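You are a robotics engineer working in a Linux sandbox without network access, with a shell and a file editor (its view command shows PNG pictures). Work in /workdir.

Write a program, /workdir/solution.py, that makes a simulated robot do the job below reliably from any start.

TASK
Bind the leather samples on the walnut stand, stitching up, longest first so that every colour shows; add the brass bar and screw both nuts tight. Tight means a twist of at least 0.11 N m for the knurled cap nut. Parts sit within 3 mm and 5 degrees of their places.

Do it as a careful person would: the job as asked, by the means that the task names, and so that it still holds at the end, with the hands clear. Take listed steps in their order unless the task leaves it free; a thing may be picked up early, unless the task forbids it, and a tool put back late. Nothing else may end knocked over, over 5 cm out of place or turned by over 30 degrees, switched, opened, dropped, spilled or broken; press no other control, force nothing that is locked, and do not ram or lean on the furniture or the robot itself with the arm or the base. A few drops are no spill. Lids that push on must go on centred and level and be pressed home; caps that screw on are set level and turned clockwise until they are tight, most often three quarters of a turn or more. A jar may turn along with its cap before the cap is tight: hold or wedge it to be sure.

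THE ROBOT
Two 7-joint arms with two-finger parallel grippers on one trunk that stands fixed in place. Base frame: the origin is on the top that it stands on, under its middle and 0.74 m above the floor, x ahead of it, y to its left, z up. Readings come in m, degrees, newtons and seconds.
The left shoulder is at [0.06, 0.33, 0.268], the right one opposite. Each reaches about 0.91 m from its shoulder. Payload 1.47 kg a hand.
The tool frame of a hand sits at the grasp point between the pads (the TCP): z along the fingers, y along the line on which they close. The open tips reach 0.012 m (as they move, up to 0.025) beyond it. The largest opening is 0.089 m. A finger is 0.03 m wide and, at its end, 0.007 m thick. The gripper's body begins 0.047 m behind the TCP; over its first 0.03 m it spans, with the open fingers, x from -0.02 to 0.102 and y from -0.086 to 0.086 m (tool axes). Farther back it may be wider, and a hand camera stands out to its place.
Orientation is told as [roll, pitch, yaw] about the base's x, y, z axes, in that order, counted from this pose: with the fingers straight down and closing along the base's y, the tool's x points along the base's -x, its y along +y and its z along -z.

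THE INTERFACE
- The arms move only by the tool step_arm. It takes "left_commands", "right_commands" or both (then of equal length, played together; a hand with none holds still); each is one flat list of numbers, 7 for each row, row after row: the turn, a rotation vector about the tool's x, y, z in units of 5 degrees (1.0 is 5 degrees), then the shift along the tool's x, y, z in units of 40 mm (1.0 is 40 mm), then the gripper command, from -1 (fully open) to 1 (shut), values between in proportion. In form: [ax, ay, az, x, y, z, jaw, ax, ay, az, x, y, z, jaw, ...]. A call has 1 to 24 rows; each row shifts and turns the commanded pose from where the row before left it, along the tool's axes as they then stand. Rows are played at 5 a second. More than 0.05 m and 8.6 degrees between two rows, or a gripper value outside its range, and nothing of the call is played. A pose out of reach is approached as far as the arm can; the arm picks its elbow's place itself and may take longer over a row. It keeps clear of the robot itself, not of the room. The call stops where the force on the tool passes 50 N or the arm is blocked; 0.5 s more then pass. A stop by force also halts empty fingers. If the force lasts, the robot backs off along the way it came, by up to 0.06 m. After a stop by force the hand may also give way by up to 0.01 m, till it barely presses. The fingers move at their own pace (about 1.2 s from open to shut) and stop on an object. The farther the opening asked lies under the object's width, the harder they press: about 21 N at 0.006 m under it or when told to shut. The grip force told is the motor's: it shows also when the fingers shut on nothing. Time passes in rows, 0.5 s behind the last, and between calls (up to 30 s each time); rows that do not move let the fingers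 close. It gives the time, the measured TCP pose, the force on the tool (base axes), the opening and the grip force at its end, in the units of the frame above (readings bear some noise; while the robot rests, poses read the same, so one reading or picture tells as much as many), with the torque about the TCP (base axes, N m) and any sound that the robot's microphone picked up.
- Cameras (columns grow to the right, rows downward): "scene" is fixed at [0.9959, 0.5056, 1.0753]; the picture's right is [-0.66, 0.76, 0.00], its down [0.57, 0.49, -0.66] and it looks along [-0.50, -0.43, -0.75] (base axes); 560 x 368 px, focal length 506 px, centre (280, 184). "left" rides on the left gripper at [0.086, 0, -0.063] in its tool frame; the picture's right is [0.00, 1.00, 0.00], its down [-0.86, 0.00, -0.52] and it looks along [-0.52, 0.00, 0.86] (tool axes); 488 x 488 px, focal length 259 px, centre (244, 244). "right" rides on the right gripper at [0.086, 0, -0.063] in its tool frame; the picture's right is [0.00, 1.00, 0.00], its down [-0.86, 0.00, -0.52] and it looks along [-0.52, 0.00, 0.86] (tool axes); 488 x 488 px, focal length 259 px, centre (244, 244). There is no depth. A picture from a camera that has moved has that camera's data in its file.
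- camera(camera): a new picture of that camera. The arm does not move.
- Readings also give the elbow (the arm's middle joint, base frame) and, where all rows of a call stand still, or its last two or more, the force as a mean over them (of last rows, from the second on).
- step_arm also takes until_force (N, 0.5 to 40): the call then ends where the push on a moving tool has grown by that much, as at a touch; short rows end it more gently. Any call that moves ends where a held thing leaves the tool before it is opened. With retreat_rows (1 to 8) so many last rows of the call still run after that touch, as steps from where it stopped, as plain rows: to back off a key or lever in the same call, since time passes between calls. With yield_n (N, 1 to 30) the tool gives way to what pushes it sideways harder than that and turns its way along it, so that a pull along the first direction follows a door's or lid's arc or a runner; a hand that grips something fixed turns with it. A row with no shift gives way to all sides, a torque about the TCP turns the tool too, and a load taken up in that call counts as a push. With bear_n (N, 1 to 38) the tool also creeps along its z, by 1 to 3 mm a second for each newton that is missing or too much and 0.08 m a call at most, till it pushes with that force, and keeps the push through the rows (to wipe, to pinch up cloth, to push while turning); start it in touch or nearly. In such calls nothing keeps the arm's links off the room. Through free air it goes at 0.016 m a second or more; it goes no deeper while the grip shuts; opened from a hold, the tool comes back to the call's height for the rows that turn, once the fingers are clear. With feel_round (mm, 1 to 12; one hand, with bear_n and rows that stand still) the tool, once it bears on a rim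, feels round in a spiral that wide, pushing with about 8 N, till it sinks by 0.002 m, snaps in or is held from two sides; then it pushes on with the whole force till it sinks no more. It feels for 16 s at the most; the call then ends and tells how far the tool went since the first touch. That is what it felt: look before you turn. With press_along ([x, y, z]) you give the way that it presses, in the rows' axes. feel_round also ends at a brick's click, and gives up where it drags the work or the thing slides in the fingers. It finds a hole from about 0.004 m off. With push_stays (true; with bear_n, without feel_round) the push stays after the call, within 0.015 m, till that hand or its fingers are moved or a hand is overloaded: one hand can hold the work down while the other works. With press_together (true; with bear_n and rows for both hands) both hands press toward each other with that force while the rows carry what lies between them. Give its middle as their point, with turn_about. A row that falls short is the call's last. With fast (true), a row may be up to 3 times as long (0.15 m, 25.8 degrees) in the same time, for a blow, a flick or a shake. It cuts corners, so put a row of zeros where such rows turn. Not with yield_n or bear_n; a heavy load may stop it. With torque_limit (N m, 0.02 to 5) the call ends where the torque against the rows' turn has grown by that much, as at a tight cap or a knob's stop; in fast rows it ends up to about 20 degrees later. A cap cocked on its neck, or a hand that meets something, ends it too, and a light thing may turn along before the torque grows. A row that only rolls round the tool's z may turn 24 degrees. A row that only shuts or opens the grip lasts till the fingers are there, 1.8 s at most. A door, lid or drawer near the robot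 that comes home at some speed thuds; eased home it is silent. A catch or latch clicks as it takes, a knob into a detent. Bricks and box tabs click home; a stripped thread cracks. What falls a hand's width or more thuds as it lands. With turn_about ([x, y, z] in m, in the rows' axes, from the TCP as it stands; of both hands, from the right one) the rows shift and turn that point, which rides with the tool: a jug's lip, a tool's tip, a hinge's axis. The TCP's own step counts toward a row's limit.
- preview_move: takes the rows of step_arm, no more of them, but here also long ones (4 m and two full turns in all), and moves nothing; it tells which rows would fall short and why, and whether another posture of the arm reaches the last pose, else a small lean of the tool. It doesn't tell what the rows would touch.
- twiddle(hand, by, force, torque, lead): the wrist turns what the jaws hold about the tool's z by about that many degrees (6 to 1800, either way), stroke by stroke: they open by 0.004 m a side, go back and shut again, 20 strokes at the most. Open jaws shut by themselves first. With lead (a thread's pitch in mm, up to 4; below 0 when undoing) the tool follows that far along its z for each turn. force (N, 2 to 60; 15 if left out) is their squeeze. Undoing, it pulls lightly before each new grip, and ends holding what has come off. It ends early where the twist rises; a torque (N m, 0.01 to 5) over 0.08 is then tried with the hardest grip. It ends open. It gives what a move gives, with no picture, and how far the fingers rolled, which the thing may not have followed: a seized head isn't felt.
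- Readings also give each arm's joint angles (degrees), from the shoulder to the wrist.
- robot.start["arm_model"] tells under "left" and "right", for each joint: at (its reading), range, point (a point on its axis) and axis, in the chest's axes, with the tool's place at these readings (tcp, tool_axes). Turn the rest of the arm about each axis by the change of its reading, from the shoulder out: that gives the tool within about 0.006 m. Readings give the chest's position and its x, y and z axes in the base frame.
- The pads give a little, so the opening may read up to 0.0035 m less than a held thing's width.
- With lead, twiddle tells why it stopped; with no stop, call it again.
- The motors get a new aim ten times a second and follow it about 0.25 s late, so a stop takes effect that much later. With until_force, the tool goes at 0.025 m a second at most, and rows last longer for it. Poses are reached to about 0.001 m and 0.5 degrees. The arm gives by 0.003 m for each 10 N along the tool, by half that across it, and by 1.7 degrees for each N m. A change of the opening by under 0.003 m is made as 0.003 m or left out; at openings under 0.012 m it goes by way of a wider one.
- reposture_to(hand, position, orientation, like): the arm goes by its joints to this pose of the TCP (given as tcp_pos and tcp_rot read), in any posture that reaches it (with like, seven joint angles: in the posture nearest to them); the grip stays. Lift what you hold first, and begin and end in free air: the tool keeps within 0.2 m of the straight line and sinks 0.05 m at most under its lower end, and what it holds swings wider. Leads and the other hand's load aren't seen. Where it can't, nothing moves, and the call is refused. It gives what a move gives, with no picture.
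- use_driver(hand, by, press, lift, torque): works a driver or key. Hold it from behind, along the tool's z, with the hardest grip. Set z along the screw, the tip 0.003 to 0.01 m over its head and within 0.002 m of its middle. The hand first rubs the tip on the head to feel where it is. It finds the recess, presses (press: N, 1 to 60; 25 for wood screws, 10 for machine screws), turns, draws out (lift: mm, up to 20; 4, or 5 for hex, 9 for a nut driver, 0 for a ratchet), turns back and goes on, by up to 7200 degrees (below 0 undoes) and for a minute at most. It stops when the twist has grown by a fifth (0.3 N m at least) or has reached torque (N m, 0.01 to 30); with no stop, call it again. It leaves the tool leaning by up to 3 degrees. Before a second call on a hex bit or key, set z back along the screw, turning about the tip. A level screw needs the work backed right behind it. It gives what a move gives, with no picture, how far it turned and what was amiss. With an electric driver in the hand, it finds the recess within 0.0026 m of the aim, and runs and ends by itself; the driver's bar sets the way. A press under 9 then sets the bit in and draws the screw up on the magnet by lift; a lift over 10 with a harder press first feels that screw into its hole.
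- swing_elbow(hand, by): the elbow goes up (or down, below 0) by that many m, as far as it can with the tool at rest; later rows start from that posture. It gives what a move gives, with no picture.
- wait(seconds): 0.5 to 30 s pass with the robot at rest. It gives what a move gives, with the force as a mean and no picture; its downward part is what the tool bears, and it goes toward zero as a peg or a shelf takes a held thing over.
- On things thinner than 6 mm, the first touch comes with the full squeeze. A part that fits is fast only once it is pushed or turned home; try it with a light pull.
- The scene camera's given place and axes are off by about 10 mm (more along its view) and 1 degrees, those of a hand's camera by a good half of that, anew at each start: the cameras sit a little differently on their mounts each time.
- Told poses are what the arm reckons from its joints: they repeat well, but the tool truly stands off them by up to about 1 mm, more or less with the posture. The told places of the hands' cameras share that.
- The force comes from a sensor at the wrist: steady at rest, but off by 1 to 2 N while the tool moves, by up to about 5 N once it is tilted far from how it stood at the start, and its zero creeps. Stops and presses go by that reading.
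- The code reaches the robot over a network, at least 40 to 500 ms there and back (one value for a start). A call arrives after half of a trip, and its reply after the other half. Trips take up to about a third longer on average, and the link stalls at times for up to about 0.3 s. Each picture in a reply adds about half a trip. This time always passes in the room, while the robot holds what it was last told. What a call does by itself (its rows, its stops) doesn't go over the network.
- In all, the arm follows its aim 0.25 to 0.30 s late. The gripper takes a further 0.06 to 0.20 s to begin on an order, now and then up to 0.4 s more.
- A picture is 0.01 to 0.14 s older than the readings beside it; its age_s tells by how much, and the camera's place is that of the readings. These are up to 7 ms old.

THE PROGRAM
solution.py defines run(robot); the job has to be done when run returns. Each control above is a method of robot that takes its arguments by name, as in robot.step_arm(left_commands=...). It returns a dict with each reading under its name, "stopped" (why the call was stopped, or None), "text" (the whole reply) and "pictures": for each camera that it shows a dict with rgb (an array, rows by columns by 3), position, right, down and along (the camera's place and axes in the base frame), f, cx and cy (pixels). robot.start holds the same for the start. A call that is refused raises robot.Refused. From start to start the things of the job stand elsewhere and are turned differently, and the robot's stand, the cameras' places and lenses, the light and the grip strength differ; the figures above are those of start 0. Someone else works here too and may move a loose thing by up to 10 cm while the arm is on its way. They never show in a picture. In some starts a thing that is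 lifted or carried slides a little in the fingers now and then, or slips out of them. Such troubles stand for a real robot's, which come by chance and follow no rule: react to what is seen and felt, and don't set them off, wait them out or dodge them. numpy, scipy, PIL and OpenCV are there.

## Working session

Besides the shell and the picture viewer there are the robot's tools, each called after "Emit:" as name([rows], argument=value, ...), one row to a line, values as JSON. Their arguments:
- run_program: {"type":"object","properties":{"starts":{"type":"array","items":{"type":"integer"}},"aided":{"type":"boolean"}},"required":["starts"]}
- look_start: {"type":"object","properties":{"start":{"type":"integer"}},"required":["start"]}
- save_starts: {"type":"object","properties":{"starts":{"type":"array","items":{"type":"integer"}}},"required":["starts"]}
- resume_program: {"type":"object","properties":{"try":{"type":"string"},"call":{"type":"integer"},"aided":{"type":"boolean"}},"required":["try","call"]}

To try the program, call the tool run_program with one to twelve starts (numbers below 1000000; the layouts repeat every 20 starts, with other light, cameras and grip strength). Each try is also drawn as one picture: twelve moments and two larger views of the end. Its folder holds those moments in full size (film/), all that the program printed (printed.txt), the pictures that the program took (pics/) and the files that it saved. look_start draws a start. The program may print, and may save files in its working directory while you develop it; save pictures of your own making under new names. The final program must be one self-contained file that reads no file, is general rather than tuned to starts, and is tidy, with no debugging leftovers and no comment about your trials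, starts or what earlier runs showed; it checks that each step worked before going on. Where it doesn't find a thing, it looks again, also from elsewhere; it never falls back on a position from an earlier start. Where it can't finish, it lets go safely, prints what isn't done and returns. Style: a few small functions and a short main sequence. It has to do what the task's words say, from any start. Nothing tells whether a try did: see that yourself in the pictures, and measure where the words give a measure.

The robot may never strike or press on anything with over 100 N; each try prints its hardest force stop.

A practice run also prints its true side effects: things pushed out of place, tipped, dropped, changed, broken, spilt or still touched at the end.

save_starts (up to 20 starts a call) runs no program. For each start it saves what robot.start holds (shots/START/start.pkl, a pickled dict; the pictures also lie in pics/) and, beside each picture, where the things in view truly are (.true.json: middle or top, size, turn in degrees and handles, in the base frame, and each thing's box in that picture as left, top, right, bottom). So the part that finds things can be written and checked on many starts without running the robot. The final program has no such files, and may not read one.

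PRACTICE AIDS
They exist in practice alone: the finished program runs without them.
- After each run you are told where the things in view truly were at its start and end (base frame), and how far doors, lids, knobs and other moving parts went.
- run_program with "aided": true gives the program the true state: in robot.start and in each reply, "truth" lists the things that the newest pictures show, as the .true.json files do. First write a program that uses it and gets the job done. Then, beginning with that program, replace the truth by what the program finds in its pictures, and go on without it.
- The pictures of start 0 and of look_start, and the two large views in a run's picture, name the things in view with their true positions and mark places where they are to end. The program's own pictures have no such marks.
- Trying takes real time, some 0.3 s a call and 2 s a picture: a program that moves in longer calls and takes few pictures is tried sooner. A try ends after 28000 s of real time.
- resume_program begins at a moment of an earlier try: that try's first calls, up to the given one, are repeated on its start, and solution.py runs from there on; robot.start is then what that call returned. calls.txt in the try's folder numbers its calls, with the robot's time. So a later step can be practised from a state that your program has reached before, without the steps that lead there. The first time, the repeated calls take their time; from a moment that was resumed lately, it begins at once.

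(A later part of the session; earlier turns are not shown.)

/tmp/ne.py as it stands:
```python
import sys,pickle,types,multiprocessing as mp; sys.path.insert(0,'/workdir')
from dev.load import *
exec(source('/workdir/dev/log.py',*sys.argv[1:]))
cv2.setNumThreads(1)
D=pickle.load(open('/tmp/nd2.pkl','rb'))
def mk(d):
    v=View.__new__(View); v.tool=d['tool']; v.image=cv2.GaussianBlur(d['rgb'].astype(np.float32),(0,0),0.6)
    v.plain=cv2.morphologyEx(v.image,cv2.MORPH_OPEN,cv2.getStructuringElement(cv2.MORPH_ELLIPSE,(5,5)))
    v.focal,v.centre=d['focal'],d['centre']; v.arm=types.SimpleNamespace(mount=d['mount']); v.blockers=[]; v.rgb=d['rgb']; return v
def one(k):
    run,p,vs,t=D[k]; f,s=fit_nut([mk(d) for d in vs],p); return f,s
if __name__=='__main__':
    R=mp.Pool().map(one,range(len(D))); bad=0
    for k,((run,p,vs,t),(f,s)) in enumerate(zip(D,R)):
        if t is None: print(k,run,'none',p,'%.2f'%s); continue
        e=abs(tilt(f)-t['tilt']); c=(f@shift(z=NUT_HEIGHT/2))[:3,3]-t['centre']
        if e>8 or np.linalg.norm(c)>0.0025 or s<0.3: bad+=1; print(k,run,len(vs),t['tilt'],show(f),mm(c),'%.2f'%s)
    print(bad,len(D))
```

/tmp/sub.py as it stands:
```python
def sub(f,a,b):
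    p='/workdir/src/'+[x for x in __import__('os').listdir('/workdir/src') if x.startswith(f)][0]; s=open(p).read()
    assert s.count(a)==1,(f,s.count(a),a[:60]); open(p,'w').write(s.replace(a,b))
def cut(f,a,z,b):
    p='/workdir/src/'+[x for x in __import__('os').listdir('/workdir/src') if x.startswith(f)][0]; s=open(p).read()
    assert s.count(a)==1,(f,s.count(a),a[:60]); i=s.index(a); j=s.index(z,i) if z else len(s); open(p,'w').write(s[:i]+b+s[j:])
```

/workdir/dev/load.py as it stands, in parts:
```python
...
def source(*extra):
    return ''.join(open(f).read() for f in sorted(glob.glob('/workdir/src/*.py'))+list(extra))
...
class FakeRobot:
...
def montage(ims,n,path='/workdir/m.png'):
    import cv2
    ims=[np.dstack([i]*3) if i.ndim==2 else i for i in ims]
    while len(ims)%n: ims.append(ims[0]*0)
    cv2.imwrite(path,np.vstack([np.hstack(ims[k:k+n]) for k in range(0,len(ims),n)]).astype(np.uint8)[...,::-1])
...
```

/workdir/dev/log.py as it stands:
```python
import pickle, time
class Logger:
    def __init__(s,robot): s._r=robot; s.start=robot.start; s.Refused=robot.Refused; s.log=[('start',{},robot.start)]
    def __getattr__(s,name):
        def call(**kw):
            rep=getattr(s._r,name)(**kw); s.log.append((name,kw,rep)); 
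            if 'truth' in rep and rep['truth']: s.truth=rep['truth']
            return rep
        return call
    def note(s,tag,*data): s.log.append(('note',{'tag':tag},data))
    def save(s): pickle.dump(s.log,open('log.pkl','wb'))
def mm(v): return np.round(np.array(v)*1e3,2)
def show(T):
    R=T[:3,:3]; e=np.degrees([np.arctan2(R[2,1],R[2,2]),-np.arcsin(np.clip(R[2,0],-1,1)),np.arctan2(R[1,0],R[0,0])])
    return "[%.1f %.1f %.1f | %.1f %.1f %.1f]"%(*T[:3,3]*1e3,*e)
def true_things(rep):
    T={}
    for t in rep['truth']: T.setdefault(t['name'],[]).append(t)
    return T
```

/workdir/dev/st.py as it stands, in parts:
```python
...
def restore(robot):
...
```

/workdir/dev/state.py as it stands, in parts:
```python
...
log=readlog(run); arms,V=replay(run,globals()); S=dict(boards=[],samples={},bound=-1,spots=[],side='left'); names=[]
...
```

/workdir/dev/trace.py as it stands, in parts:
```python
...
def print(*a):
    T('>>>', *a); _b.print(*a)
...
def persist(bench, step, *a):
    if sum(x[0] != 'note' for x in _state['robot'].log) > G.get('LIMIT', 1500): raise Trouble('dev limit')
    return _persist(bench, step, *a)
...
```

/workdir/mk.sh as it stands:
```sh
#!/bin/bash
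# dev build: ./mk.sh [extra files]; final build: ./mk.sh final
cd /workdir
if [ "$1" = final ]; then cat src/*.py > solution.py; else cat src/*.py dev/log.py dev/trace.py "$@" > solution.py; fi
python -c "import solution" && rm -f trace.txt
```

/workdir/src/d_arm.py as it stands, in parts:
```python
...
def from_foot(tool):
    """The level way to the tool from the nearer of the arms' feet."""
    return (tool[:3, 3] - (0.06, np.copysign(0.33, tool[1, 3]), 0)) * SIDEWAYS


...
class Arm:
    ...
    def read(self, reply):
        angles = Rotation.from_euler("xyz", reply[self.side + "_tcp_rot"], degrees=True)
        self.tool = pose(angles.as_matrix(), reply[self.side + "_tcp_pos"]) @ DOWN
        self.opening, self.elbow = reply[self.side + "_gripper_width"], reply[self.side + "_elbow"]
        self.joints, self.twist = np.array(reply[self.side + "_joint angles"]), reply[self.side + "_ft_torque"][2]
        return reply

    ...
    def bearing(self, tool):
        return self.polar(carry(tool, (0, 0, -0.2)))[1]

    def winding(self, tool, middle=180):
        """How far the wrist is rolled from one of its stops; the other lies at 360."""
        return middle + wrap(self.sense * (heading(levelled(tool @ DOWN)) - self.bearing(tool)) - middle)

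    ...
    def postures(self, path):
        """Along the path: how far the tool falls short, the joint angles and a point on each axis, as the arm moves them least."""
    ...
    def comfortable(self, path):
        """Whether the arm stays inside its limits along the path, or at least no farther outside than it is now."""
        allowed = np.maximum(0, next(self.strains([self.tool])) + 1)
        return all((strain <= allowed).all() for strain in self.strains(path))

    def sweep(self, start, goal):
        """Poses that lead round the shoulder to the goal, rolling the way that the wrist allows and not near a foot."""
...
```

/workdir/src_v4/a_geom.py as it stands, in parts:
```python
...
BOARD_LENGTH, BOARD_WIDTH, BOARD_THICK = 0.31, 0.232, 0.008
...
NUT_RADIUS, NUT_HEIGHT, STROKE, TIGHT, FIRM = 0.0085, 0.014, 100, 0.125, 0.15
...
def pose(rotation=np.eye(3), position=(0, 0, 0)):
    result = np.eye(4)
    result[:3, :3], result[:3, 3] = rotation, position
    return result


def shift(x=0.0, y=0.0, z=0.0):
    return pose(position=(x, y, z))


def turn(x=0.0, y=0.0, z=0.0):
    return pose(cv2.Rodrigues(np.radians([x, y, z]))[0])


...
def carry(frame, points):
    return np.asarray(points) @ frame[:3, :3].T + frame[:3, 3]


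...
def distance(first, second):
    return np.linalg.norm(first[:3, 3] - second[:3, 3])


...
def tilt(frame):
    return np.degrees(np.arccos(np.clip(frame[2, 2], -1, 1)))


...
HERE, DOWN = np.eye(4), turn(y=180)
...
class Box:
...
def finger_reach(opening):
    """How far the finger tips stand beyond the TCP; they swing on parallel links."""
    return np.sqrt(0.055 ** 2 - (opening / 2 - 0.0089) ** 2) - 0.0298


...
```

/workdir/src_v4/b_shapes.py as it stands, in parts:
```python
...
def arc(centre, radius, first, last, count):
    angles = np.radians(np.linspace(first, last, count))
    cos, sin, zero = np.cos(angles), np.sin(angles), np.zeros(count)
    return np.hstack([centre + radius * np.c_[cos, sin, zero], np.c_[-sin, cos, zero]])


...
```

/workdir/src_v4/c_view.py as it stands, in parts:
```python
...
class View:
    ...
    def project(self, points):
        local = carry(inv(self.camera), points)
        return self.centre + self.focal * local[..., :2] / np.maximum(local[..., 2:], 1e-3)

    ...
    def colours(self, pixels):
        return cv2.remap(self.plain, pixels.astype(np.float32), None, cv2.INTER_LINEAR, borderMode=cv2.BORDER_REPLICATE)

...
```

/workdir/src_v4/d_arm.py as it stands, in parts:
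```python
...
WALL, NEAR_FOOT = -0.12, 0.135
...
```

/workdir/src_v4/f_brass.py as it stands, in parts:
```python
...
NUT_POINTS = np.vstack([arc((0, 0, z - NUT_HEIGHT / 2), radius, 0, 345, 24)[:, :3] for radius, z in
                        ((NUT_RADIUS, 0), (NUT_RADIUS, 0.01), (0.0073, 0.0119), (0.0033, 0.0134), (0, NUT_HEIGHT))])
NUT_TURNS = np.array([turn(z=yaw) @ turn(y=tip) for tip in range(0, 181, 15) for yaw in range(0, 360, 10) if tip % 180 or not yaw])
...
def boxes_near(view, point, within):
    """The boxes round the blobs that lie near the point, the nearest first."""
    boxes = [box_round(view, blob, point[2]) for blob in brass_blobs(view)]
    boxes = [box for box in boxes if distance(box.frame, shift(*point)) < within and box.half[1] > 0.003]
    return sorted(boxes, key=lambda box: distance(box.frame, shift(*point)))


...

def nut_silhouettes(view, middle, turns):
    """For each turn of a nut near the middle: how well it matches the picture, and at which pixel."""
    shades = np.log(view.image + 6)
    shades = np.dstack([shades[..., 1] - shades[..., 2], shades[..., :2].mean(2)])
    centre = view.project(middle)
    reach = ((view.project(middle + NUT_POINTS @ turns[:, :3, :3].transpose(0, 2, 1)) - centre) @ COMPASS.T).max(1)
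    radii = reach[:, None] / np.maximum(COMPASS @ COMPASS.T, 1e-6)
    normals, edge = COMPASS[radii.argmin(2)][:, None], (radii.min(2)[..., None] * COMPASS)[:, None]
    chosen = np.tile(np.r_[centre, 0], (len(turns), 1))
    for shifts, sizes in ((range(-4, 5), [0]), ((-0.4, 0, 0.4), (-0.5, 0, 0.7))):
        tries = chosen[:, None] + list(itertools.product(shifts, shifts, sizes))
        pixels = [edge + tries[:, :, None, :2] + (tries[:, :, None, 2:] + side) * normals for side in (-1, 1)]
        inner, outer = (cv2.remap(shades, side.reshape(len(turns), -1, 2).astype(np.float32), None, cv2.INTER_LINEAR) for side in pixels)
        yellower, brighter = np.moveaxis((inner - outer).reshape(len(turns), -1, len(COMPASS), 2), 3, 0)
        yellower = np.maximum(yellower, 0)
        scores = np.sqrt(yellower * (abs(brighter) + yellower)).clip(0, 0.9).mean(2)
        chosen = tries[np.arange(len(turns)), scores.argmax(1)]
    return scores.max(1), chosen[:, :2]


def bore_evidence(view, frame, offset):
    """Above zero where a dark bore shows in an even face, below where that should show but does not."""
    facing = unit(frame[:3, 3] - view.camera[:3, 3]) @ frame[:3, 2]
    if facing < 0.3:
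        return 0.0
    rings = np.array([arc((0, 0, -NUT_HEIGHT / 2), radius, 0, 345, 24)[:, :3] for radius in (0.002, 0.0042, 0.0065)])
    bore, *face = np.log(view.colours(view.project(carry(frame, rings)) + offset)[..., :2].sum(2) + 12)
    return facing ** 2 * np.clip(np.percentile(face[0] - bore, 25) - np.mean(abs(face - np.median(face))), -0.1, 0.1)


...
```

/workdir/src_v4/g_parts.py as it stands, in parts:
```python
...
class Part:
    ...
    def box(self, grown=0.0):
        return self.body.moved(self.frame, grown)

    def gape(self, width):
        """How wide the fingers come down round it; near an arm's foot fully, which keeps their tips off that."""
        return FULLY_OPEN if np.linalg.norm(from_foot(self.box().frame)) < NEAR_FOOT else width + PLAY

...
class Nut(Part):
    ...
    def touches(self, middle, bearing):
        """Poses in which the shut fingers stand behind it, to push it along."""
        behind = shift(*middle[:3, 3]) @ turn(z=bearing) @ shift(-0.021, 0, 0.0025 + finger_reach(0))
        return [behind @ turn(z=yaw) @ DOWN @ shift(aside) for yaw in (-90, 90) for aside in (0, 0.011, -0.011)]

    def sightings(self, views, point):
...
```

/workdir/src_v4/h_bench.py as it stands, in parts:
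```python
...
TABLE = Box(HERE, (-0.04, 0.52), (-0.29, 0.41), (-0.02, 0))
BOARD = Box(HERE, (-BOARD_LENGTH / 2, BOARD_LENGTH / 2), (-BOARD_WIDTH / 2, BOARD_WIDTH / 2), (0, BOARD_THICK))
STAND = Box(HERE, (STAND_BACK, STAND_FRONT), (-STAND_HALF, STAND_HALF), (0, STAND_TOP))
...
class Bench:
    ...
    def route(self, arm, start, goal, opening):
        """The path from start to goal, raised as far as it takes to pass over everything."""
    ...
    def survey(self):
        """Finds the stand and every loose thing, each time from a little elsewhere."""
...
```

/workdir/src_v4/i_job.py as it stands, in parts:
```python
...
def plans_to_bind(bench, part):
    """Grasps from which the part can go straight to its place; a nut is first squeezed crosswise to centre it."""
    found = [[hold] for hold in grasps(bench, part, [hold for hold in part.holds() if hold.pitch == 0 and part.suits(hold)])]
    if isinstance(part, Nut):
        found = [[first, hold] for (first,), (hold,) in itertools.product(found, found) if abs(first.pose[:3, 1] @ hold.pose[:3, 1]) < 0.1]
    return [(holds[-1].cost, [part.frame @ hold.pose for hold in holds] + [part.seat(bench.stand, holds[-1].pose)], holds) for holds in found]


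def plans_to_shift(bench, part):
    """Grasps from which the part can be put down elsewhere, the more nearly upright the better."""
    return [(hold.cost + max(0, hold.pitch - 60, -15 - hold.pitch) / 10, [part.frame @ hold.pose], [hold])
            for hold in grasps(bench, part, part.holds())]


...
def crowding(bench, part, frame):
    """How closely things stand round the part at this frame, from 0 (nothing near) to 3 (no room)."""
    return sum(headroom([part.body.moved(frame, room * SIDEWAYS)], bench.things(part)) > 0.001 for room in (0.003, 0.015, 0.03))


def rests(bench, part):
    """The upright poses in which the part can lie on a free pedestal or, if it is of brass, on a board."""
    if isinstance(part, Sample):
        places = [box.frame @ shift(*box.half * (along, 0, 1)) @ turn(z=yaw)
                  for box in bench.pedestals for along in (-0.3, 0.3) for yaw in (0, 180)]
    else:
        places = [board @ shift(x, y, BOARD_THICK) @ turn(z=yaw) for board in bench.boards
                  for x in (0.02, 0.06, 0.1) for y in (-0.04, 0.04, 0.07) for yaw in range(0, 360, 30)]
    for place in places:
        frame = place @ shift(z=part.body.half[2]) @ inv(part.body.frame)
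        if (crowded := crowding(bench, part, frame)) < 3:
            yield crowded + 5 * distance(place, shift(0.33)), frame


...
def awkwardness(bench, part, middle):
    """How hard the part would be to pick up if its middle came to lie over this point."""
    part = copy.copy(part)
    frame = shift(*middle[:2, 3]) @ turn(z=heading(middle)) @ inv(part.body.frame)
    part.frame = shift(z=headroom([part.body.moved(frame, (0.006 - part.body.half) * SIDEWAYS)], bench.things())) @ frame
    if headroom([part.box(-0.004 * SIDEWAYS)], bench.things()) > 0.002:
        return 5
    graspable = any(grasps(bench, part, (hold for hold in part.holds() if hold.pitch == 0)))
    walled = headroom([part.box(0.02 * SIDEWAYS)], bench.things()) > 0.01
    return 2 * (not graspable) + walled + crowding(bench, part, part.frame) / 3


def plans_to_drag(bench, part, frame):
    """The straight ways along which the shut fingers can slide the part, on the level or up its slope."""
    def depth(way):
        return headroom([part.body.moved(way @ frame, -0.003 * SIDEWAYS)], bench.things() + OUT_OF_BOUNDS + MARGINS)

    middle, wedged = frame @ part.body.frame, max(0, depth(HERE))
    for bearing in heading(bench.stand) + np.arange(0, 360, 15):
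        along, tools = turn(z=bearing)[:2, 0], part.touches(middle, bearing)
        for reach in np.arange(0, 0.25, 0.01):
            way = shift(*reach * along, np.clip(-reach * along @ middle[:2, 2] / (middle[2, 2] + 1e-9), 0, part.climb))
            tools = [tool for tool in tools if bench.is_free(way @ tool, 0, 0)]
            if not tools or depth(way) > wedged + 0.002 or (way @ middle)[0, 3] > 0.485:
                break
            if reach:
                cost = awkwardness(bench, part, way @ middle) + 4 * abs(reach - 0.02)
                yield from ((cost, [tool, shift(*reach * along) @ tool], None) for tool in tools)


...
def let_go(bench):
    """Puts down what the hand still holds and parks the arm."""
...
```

View /workdir/m.png

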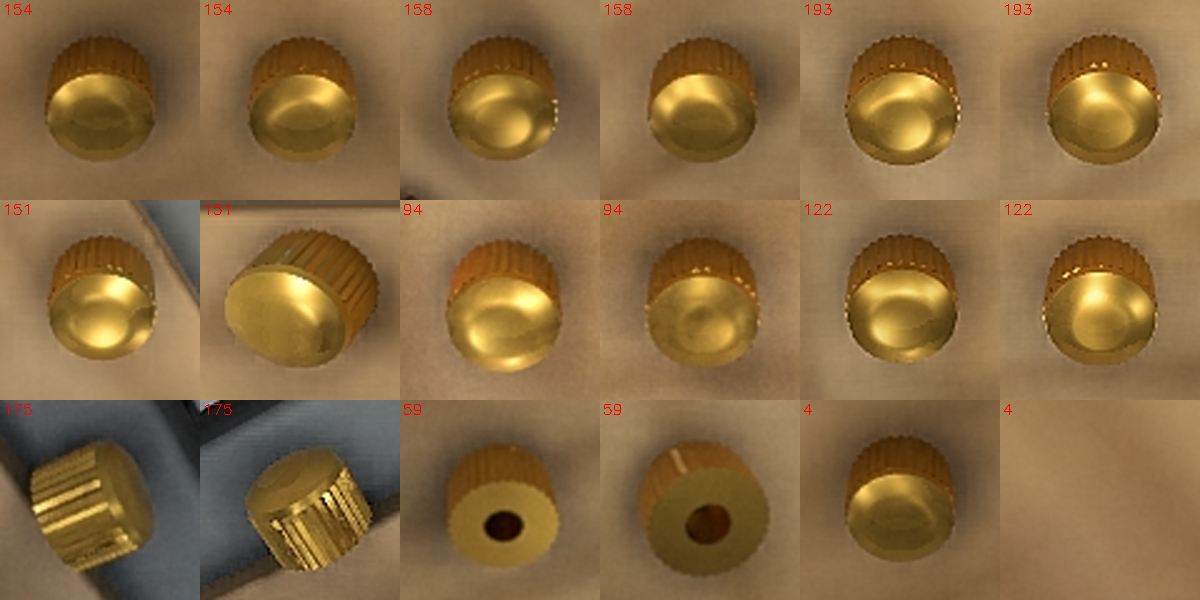

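```bash
cd /workdir; cat > /tmp/nq.py <<'EOF'
import sys; ks=[int(a) for a in sys.argv[1:]]; sys.argv=sys.argv[:1]
exec(open('/tmp/ne.py').read().split("if __name__")[0])
turns=NUT_TURNS[[0,-1]]
for k in ks:
    run,p,vs,t=D[k]
    for d in vs:
        view=mk(d); middles=[box.frame[:3,3] for box in boxes_near(view,p,0.02)[:1]]+[p]
        for middle in middles[:1]:
            m,px=nut_silhouettes(view,middle,turns)
            frame=shift(*middle)@turns[1]; off=px[1]-view.project(middle)
            rings=np.array([arc((0,0,-NUT_HEIGHT/2),r,0,345,24)[:,:3] for r in (0.002,0.0042,0.0065)])
            bore,*face=np.log(view.colours(view.project(carry(frame,rings))+off)[...,:2].sum(2)+12)
            print(k,t['tilt'],np.round(m,2),'bore %.3f'%bore_evidence(view,frame,off),'dark %.2f uneven %.2f'%(np.percentile(face[0]-bore,25),np.mean(abs(face-np.median(face)))), np.round(px-view.project(np.array(t['centre'])),1).tolist())
EOF
python /tmp/nq.py 154 158 193 151 94 122 59 4; grep -n "NUT_" src/b_shapes.py
```

```text
154 0 [0.36 0.49] bore -0.072 dark -0.06 uneven 0.20 [[-0.3, -0.2], [-0.7, -3.6]]
154 0 [0.34 0.46] bore -0.073 dark -0.09 uneven 0.22 [[0.1, -0.6], [0.1, -3.6]]
158 0 [0.38 0.5 ] bore -0.071 dark -0.16 uneven 0.20 [[-0.5, -0.7], [-0.1, -4.1]]
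158 0 [0.37 0.49] bore -0.073 dark -0.10 uneven 0.29 [[0.4, 0.1], [0.4, -3.3]]
193 0 [0.42 0.56] bore -0.075 dark -0.06 uneven 0.22 [[-0.7, 0.3], [-0.3, -3.1]]
193 0 [0.42 0.57] bore -0.075 dark -0.10 uneven 0.24 [[0.4, 0.1], [0.2, -3.3]]
151 0 [0.38 0.46] bore -0.071 dark -0.07 uneven 0.23 [[-0.2, -0.4], [0.2, -3.8]]
151 0 [0.37 0.44] bore -0.055 dark -0.07 uneven 0.21 [[0.3, 0.5], [4.3, -4.3]]
94 0 [0.36 0.44] bore -0.073 dark 0.02 uneven 0.17 [[0.4, 2.4], [0.6, -1.0]]
94 0 [0.39 0.45] bore -0.072 dark 0.01 uneven 0.14 [[0.4, 1.3], [0.4, -2.7]]
122 0 [0.43 0.55] bore -0.076 dark -0.01 uneven 0.23 [[-0.6, -0.7], [-0.4, -4.1]]
122 0 [0.44 0.54] bore -0.076 dark -0.09 uneven 0.23 [[-1.0, 0.2], [-1.4, -3.2]]
59 180 [0.01 0.05] bore -0.079 dark 0.04 uneven 0.15 [[-5.1, -35.4], [-7.1, -35.4]]
59 180 [0.28 0.38] bore 0.077 dark 0.63 uneven 0.07 [[0.9, 6.1], [-1.1, 0.1]]
4 0 [0.35 0.49] bore -0.072 dark -0.04 uneven 0.20 [[-0.7, -0.4], [-0.3, -3.8]]
4 0 [0.01 0.01] bore -0.029 dark -0.01 uneven 0.03 [[4.0, -3.8], [4.4, -5.6]]
```

```bash
cd /workdir; cat > /tmp/no.py <<'EOF'
import sys; ks=[int(a) for a in sys.argv[1:]]; sys.argv=sys.argv[:1]
exec(open('/tmp/ne.py').read().split("if __name__")[0])
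ims=[]
for k in ks:
    run,p,vs,t=D[k]
    for d in vs[:2]:
        v=mk(d); mid=np.array(t['centre']); c=v.project(mid).astype(int); R=32; Z=5
        im=cv2.resize(np.pad(v.rgb,((R,R),(R,R),(0,0)))[c[1]:c[1]+2*R,c[0]:c[0]+2*R],None,fx=Z,fy=Z,interpolation=cv2.INTER_CUBIC).copy()
        sh=np.log(v.image+6); y=(sh[...,1]-sh[...,2]); y=cv2.resize(np.pad(y,R)[c[1]:c[1]+2*R,c[0]:c[0]+2*R],None,fx=Z,fy=Z,interpolation=cv2.INTER_CUBIC); y=np.dstack([np.clip(y*170,0,255)]*3).astype(np.uint8).copy()
        turns=NUT_TURNS[[0,-1]]; m,px=nut_silhouettes(v,mid,turns)
        for T_,col,q in zip(turns,((255,0,0),(0,80,255)),px):
            pts=v.project(mid+NUT_POINTS@T_[:3,:3].T)-v.project(mid)+q
            h=cv2.convexHull((((pts-c+R+.5)*Z)).astype(np.int32))
            for i in (im,y): cv2.polylines(i,[h],True,col,1)
        cv2.putText(im,f'{k} {np.round(m,2)}',(2,14),0,0.5,(255,0,0)); ims+= [im,y]
montage(ims,4)
EOF
python /tmp/no.py 154 151 62
```

```text
(no output)
```

View /workdir/m.png

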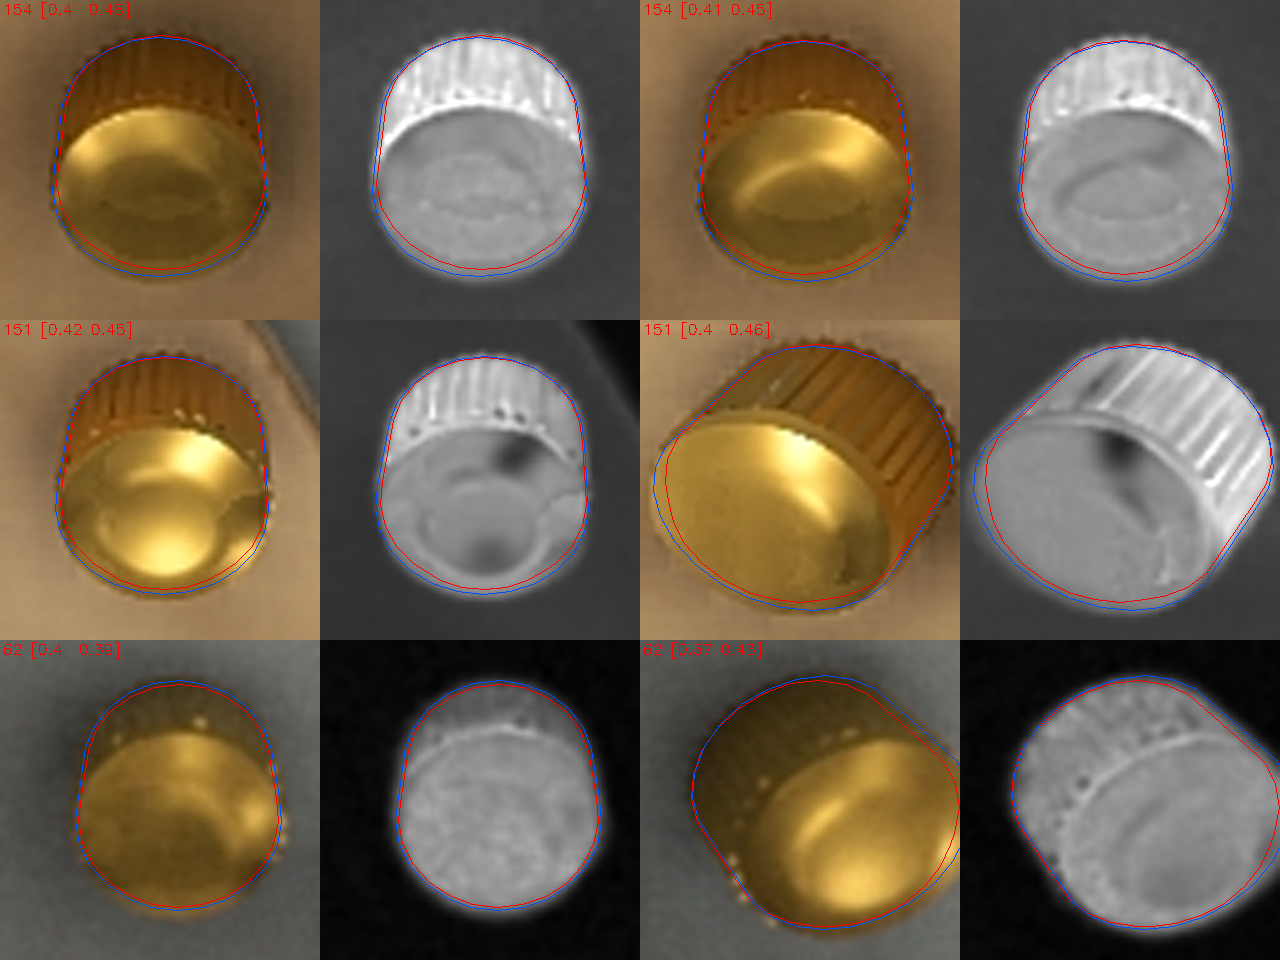

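```bash
cd /workdir; cat > /tmp/np.py <<'EOF'
import sys; sys.argv=sys.argv[:1]
src=open('/tmp/ne.py').read().split("if __name__")[0]
exec(src)
exec(source().split('def nut_silhouettes')[1].split('def bore_evidence')[0].join(['def sil','']).replace("(-0.5, 0, 0.7)","(0,)"))
S=[]
for run,p,vs,t in D:
    if t and t['tilt']==0 and t['centre'][2]<0.02:
        for d in vs:
            v=mk(d); mid=np.array(t['centre']); c=v.project(mid)
            if (abs(c-244)<200).all() and nut_silhouettes(v,mid,NUT_TURNS[:1])[0][0]>0.25: S.append((v,mid))
S=S[::3]; print(len(S))
def score(q):
    global NUT_POINTS
    R,R2,h,r1,z1=q
    NUT_POINTS=np.vstack([arc((0,0,z-NUT_HEIGHT/2),r,0,345,24)[:,:3] for r,z in ((R,0),(R2,h),(r1,z1),(0,NUT_HEIGHT))])
    return np.mean([sil(v,m,NUT_TURNS[:1])[0][0] for v,m in S])
q=np.array([8.5,8.5,10,7.3,11.9])/1e3; s=score(q); print(s)
for step in (0.0006,0.0003,0.0003,0.00015):
    for i in range(5):
        for sg in (1,-1):
            while True:
                r=q.copy(); r[i]+=sg*step; t=score(r)
                if t>s+1e-4: q,s=r,t
                else: break
    print(q*1e3,s,flush=True)
EOF
time python /tmp/np.py; grep -n "NUT_RADIUS =\|NUT_RADIUS," src/*.py | head -3
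```

```text
81
0.3851807
[ 9.1  8.5 10.6  7.9 11.9] 0.4547105
[ 9.1  8.5 10.9  7.9 11.9] 0.45526645
[ 9.1  8.5 10.9  7.9 11.9] 0.45526645
[ 8.95  8.5  11.05  8.05 11.9 ] 0.4595822
src/a_geom.py:25:NUT_RADIUS, NUT_HEIGHT, STROKE, TIGHT, FIRM = 0.0085, 0.014, 100, 0.125, 0.15
src/f_brass.py:5:                        ((NUT_RADIUS, 0), (NUT_RADIUS, 0.01), (0.0073, 0.0119), (0.0033, 0.0134), (0, NUT_HEIGHT))])
src/g_parts.py:103:    size, bites, spins, turned = 2 * NUT_RADIUS, (0.005, 0.0065), range(0, 360, 15), 0
real	0m21.559s
user	0m19.940s
sys	0m1.798s
```

```bash
cd /workdir; cat > /tmp/e2.py <<'EOF'
exec(open('/tmp/sub.py').read())
sub('f_','((NUT_RADIUS, 0), (NUT_RADIUS, 0.01), (0.0073, 0.0119), (0.0033, 0.0134), (0, NUT_HEIGHT))','((0.0088, 0), (0.0086, 0.011), (0.008, 0.012), (0.004, 0.0135), (0, NUT_HEIGHT))')
EOF
python /tmp/e2.py; sed -i 's/if t is None: print.*continue/if t is None or t["centre"][2]>0.04 or np.linalg.norm(np.array(t["centre"])-p)>0.02: continue/' /tmp/ne.py; python /tmp/ne.py > /tmp/o1.txt; tail -1 /tmp/o1.txt; sed -i 's/np.median(face))), -0.1, 0.1)/np.median(face))), -0.25, 0.15)/' src/f_brass.py; python /tmp/ne.py
```

```text
18 198
4 021_start11 2 0 [419.8 324.9 7.0 | 0.0 -0.0 0.0] [ 0.82  0.9  -1.  ] 0.24
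13 021_start14 1 0 [15.5 257.9 -1.0 | 0.0 -0.0 0.0] [-1.45  1.93 -1.  ] 0.52
14 021_start14 1 0 [19.0 261.3 -0.1 | 0.0 30.0 -140.0] [-0.72  3.08 -1.  ] 0.52
59 029_start43 2 180 [300.3 -99.6 22.0 | 180.0 0.0 180.0] [0.26 0.35 0.  ] 0.26
73 029_start45 2 90 [209.2 13.2 6.0 | 0.0 90.0 -10.0] [ 1.12  2.98 -3.  ] 0.28
74 029_start45 2 90 [206.6 9.4 12.6 | 0.0 90.0 -10.0] [-1.54 -0.85  3.55] 0.35
75 029_start45 2 90 [206.7 9.5 12.5 | 0.0 90.0 -10.0] [-1.4  -0.74  3.55] 0.36
76 029_start45 2 90 [208.7 17.7 6.0 | 0.0 90.0 -80.0] [-5.08  1.8  -3.  ] 0.22
80 029_start45 2 90 [214.7 14.5 9.5 | 0.0 75.0 -110.0] [-2.66 -0.85  2.29] 0.30
81 029_start45 2 90 [208.5 12.8 6.0 | 0.0 90.0 -10.0] [ 0.44  2.61 -3.  ] 0.28
82 029_start45 2 90 [214.8 14.4 9.0 | 0.0 75.0 -110.0] [-2.47 -0.92  1.85] 0.31
83 029_start45 2 90 [209.4 13.6 6.0 | 0.0 90.0 -20.0] [ 0.95  2.2  -3.  ] 0.22
140 033_start41 2 89 [243.0 115.2 9.5 | 0.0 90.0 130.0] [-1.49  2.61  0.47] 0.44
141 033_start41 2 90 [199.1 102.1 10.0 | 0.0 90.0 130.0] [-1.38  2.5   1.02] 0.48
184 035_start47 2 88 [179.1 366.3 8.5 | 0.0 75.0 100.0] [-0.06  1.    1.28] 0.45
185 035_start47 2 88 [178.9 365.8 7.6 | 0.0 75.0 100.0] [-0.26  0.43  0.41] 0.47
186 035_start47 2 88 [178.4 376.8 11.4 | 0.0 90.0 -80.0] [ 1.61 -2.14  2.37] 0.43
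189 035_start47 2 88 [178.4 376.7 11.1 | 0.0 90.0 -80.0] [ 1.59 -2.19  2.15] 0.44
18 198
```

```bash
cd /workdir; cat > /tmp/e3.py <<'EOF'
exec(open('/tmp/sub.py').read())
sub('g_',"from_foot(self.box().frame)) < NEAR_FOOT else","from_foot(self.box().frame)) < 0.11 else")
sub('g_',"""        behind = shift(*middle[:3, 3]) @ turn(z=bearing) @ shift(-0.021, 0, 0.0025 + finger_reach(0))
        return [behind @ turn(z=yaw) @ DOWN @ shift(aside) for yaw in (-90, 90) for aside in (0, 0.011, -0.011)]
""","""        behind = shift(*middle[:3, 3]) @ turn(z=bearing) @ shift(-0.021, 0, 0.0025)
        return [behind @ turn(z=yaw) @ turn(y=pitch) @ DOWN @ shift(aside, 0, -finger_reach(0))
                for yaw in (-90, 90) for pitch, aside in ((0, 0), (0, 0.011), (0, -0.011), (40, 0.013))]
""")
EOF
python /tmp/e3.py; python dev/state.py 035_start47 696; cat > /tmp/c2.py <<'EOF'
import sys,re,time; sys.path.insert(0,'/workdir')
from dev.load import *
exec(source('/workdir/dev/log.py','/workdir/dev/st.py'))
r=FakeRobot({}); r.log=[0]; b=restore(r); s=b.parts[-1]
for a in b.arms:
    a.joints=np.array([-a.sense*a.bearing(a.home),-15,0,120,0,75,a.winding(a.home)-180]); *_,(e,j,p)=a.postures([a.home]*5); a.joints=j; a.tool=a.aim=a.home
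def F(x,y,z,a,p,w): return pose(Rotation.from_euler('xyz',[a,p,w],degrees=True).as_matrix(),np.array([x,y,z])/1e3)
def ok(P,opening):
    out=[]
    for p in sorted(P,key=lambda p:p[0]):
        for a in b.arms:
            legs=list(zip([a.aim,*p[1]],p[1]))
            if a.comfortable([t for l in legs for t in a.sweep(*l)]) and a.comfortable(sum([b.route(a,s_,g,opening)+[g] for s_,g in legs],[])): out.append((p,a.side))
        if len(out)>5: break
    return out
for f in (F(183,366.5,5,0,30,90),F(178.9,365.8,7.6,0,90,100),F(17,256,0.5,0,0,0)):
    s.frame=f; P=plans_to_shift(b,s); print('direct',len(plans_to_bind(b,s)),'shift',len(P))
    for p,side in ok(P,s.gape(0.017)): print('   %.2f'%p[0],side,show(p[1][0]))
    s.frame=None; P=list(plans_to_drag(b,s,f)); print('drag',len(P))
    for p,side in ok(P,0.001): print('   %.2f'%p[0],side,show(p[1][0]),mm((p[1][1]-p[1][0])[:3,3]))
EOF
time python /tmp/c2.py; grep -n -A16 "def hand_boxes" src/b_shapes.py
```

```text
12 right {'left': -1.0, 'right': -1.0}
direct 0 shift 32
   3.95 left [183.0 381.7 28.2 | 180.0 -60.0 -90.0]
   4.62 left [183.0 376.9 30.6 | 180.0 -45.0 -90.0]
   4.74 left [183.0 383.2 24.3 | 180.0 -45.0 -90.0]
   5.09 left [184.0 377.0 30.6 | 169.7 -43.7 -69.8]
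   6.52 left [183.0 386.2 20.4 | 180.0 -60.0 -90.0]
drag 273
   0.04 left [204.0 375.8 40.7 | 180.0 -40.0 -89.9] [-10.    -0.02   0.  ]
   0.04 left [164.2 381.0 40.7 | 180.0 -40.0 -104.9] [ 9.66 -2.57  0.  ]
   0.08 left [177.5 348.9 40.7 | 180.0 -40.0 150.1] [19.94 34.68  0.  ]
   0.08 left [194.0 351.2 40.7 | 180.0 -40.0 -164.9] [-10.42  38.62   0.  ]
   0.08 left [198.5 354.7 40.7 | 180.0 -40.0 -149.9] [-20.06  34.61   0.  ]
   0.12 left [172.3 351.0 40.7 | 180.0 -40.0 135.1] [35.29 35.42  0.  ]
   0.12 right [172.3 351.0 40.7 | 180.0 -40.0 135.1] [35.29 35.42  0.  ]
direct 0 shift 7
   7.73 left [176.5 379.4 27.2 | -180.0 -45.0 -80.0]
   9.06 left [174.9 388.6 16.9 | -180.0 -60.0 -80.0]
   9.86 left [175.4 385.7 20.8 | -180.0 -45.0 -80.0]
drag 143
   0.37 left [188.7 353.9 37.2 | 180.0 -40.0 -164.9] [-7.82 28.96  0.  ]
   0.41 left [167.0 353.7 37.2 | 180.0 -40.0 135.1] [28.23 28.33  0.  ]
   0.41 right [167.0 353.7 37.2 | 180.0 -40.0 135.1] [28.23 28.33  0.  ]
   0.41 left [188.7 353.9 37.2 | 180.0 -40.0 -164.9] [-10.42  38.62   0.  ]
   0.45 left [167.0 353.7 37.2 | 180.0 -40.0 135.1] [35.29 35.42  0.  ]
   0.49 left [167.0 353.7 37.2 | 180.0 -40.0 135.1] [42.35 42.5   0.  ]
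direct 0 shift 0
drag 0
real	0m33.862s
user	0m33.843s
sys	0m0.072s
```

```bash
cd /workdir; cat > /tmp/e4.py <<'EOF'
exec(open('/tmp/sub.py').read())
sub('i_',"""    return 2 * (not graspable) + walled + crowding(bench, part, part.frame) / 3
""","""    remote = 2 * distance(middle, MID_TABLE) + 15 * max(0, 0.2 - np.linalg.norm(from_foot(middle)))
    return 2 * (not graspable) + walled + remote + crowding(bench, part, part.frame) / 3
""")
sub('i_',"5 * distance(place, shift(0.33))","5 * distance(place, MID_TABLE)")
sub('i_',"""            if not tools or depth(way) > wedged + 0.002 or (way @ middle)[0, 3] > 0.485:
                break
            if reach:
                cost = awkwardness(bench, part, way @ middle) + 4 * abs(reach - 0.02)
                yield from ((cost, [tool, shift(*reach * along) @ tool], None) for tool in tools)
""","""            if not tools or depth(way) > wedged + 0.002 or reach and ((way @ middle)[:2, 3] > SAFE_FROM_EDGE).any():
                break
            if reach:
                cost = awkwardness(bench, part, way @ middle) + 4 * abs(reach - 0.02)
                yield from ((cost + tilt(tool @ DOWN) / 80, [tool, shift(*reach * along) @ tool], None) for tool in tools)
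""")
sub('h_',"BOARD = Box(HERE, (-BOARD_LENGTH","MID_TABLE, SAFE_FROM_EDGE = shift(0.33), (0.485, 0.385)\nBOARD = Box(HERE, (-BOARD_LENGTH")
EOF
python /tmp/e4.py; python /tmp/c2.py; cat dev/x7.py; tail -25 dev/log.py
```

```text
direct 0 shift 32
   3.95 left [183.0 381.7 28.2 | 180.0 -60.0 -90.0]
   4.62 left [183.0 376.9 30.6 | 180.0 -45.0 -90.0]
   4.74 left [183.0 383.2 24.3 | 180.0 -45.0 -90.0]
   5.09 left [184.0 377.0 30.6 | 169.7 -43.7 -69.8]
   6.52 left [183.0 386.2 20.4 | 180.0 -60.0 -90.0]
drag 141
   2.26 left [164.2 381.0 40.7 | 180.0 -40.0 -104.9] [ 9.66 -2.57  0.  ]
   2.55 left [204.0 375.8 40.7 | 180.0 -40.0 -89.9] [-10.    -0.02   0.  ]
   2.77 left [172.3 351.0 40.7 | 180.0 -40.0 135.1] [14.12 14.17  0.  ]
   2.77 right [172.3 351.0 40.7 | 180.0 -40.0 135.1] [14.12 14.17  0.  ]
   2.94 left [172.3 351.0 40.7 | 180.0 -40.0 135.1] [7.06 7.08 0.  ]
   2.94 right [172.3 351.0 40.7 | 180.0 -40.0 135.1] [7.06 7.08 0.  ]
direct 0 shift 7
   7.73 left [176.5 379.4 27.2 | -180.0 -45.0 -80.0]
   9.06 left [174.9 388.6 16.9 | -180.0 -60.0 -80.0]
   9.86 left [175.4 385.7 20.8 | -180.0 -45.0 -80.0]
drag 64
   3.17 left [193.2 357.4 37.2 | 180.0 -40.0 -149.9] [-5.02  8.65  0.  ]
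   3.34 left [167.0 353.7 37.2 | 180.0 -40.0 135.1] [7.06 7.08 0.  ]
   3.34 right [167.0 353.7 37.2 | 180.0 -40.0 135.1] [7.06 7.08 0.  ]
direct 0 shift 0
drag 0
def experiment(robot):
    b = Bench(robot)
    for arm in b.arms[::-1]: arm.reposture()
    persist(b, bind, b.parts[0])
import pickle, time
class Logger:
    def __init__(s,robot): s._r=robot; s.start=robot.start; s.Refused=robot.Refused; s.log=[('start',{},robot.start)]
    def __getattr__(s,name):
        def call(**kw):
            rep=getattr(s._r,name)(**kw); s.log.append((name,kw,rep)); 
            if 'truth' in rep and rep['truth']: s.truth=rep['truth']
            return rep
        return call
    def note(s,tag,*data): s.log.append(('note',{'tag':tag},data))
    def save(s): pickle.dump(s.log,open('log.pkl','wb'))
def mm(v): return np.round(np.array(v)*1e3,2)
def show(T):
    R=T[:3,:3]; e=np.degrees([np.arctan2(R[2,1],R[2,2]),-np.arcsin(np.clip(R[2,0],-1,1)),np.arctan2(R[1,0],R[0,0])])
    return "[%.1f %.1f %.1f | %.1f %.1f %.1f]"%(*T[:3,3]*1e3,*e)
def true_things(rep):
    T={}
    for t in rep['truth']: T.setdefault(t['name'],[]).append(t)
    return T
```

```bash
cd /workdir; tail -22 dev/trace.py; python dev/state.py 035_start47 684; cat > dev/x8.py <<'EOF'
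def experiment(robot):
    b = restore(robot)
    b.survey()
    try:
        persist(b, fasten, b.parts[-1]); print('done')
    except Trouble as t: print('failed', t)
    let_go(b)
EOF
./mk.sh dev/st.py dev/x8.py; sed -n 684,687p runs/035_start47/calls.txt | cut -c1-150
```

```text
_look = Arm.look
def _l(s):
    v = _look(s); T('    picture', sum(x[0] == 'camera' for x in _state['robot'].log), s.side, show(v.tool)); _state['robot'].note('mount', s.mount); return v
Arm.look = _l
_init = Bench.__init__
def _i(s, robot): _init(s, robot); _state['bench'] = s
Bench.__init__ = _i
_run = run
_persist = persist
def persist(bench, step, *a):
    if sum(x[0] != 'note' for x in _state['robot'].log) > G.get('LIMIT', 1500): raise Trouble('dev limit')
    return _persist(bench, step, *a)
_survey = Bench.survey
def _s(s):
    if sum(x[0] != 'note' for x in _state['robot'].log) > G.get('LIMIT', 1500): raise Trouble('dev limit')
    _survey(s)
Bench.survey = _s
def run(robot):
    _state['robot'] = r = Logger(robot)
    try: (G.get('experiment') or _run)(r)
    except Exception: T(_tb.format_exc()); _b.print(_tb.format_exc()[-600:])
    finally: T('end'); r.save()
12 right {'left': -1.0, 'right': 0.4144144144144144}
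684 1094.7 s step_arm
685 1095.5 s preview_move
686 1096.4 s step_arm
687 1101.0 s step_arm
```

Emit:
resume_program(try="035_start47", call=684, aided=true)

```text
start 47: the program ran to its end; ended at 1918 s after 467 calls; force stops 0; side effects: none; picture: runs/036_start47/film.png
truly, at the start (base frame, m): walnut sample stand middle [0.232, 0.069, 0.044], turned 90.0 degrees; black leather sample middle [0.228, 0.245, 0.019], turned 90.0 degrees; red leather sample middle [0.182, -0.034, 0.019], turned 91.0 degrees; blue leather sample middle [0.18, -0.198, 0.019], turned 91.0 degrees; brown leather sample middle [0.212, 0.163, 0.019], turned 90.0 degrees; green leather sample middle [0.167, -0.117, 0.019], turned 91.0 degrees; orange leather sample middle [0.332, -0.113, 0.019], turned 91.0 degrees; grey leather sample middle [0.375, 0.163, 0.019], turned 90.0 degrees; yellow leather sample middle [0.343, -0.195, 0.019], turned 91.0 degrees; pink leather sample middle [0.343, -0.031, 0.019], turned 91.0 degrees; cream leather sample middle [0.388, 0.245, 0.019], turned 90.0 degrees; brass binding bar middle [0.072, 0.149, 0.004], turned -122.0 degrees; knurled cap nut middle [0.269, 0.296, 0.015], turned 75.0 degrees; knurled cap nut middle [0.183, 0.37, 0.011], turned 99.0 degrees; short divider middle [0.391, -0.328, 0.025], turned -180.0 degrees; short divider middle [0.391, -0.37, 0.025], turned -180.0 degrees
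truly, at the end (base frame, m): walnut sample stand middle [0.224, 0.063, 0.044], turned 90.0 degrees; black leather sample middle [0.221, 0.064, 0.022], turned 91.0 degrees; red leather sample middle [0.215, 0.063, 0.026], turned 91.0 degrees; blue leather sample middle [0.211, 0.063, 0.031], turned 91.0 degrees; brown leather sample middle [0.204, 0.063, 0.036], turned 91.0 degrees; green leather sample middle [0.199, 0.062, 0.041], turned 90.0 degrees; orange leather sample middle [0.194, 0.063, 0.046], turned 90.0 degrees; grey leather sample middle [0.189, 0.062, 0.051], turned 91.0 degrees; yellow leather sample middle [0.183, 0.064, 0.056], turned 91.0 degrees; pink leather sample middle [0.178, 0.063, 0.061], turned 91.0 degrees; cream leather sample middle [0.171, 0.063, 0.066], turned 91.0 degrees; brass binding bar middle [0.159, 0.063, 0.073], turned -89.0 degrees; knurled cap nut middle [0.159, 0.045, 0.084], turned -43.0 degrees; knurled cap nut middle [0.159, 0.081, 0.084], turned 146.0 degrees; long divider middle [0.416, -0.62, 0.025], turned 90.0 degrees; letter n type middle [0.287, 0.577, 0.02], turned 90.0 degrees
Trouble: the left arm did not get through.
Trouble: the left arm did not get through.
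done
```

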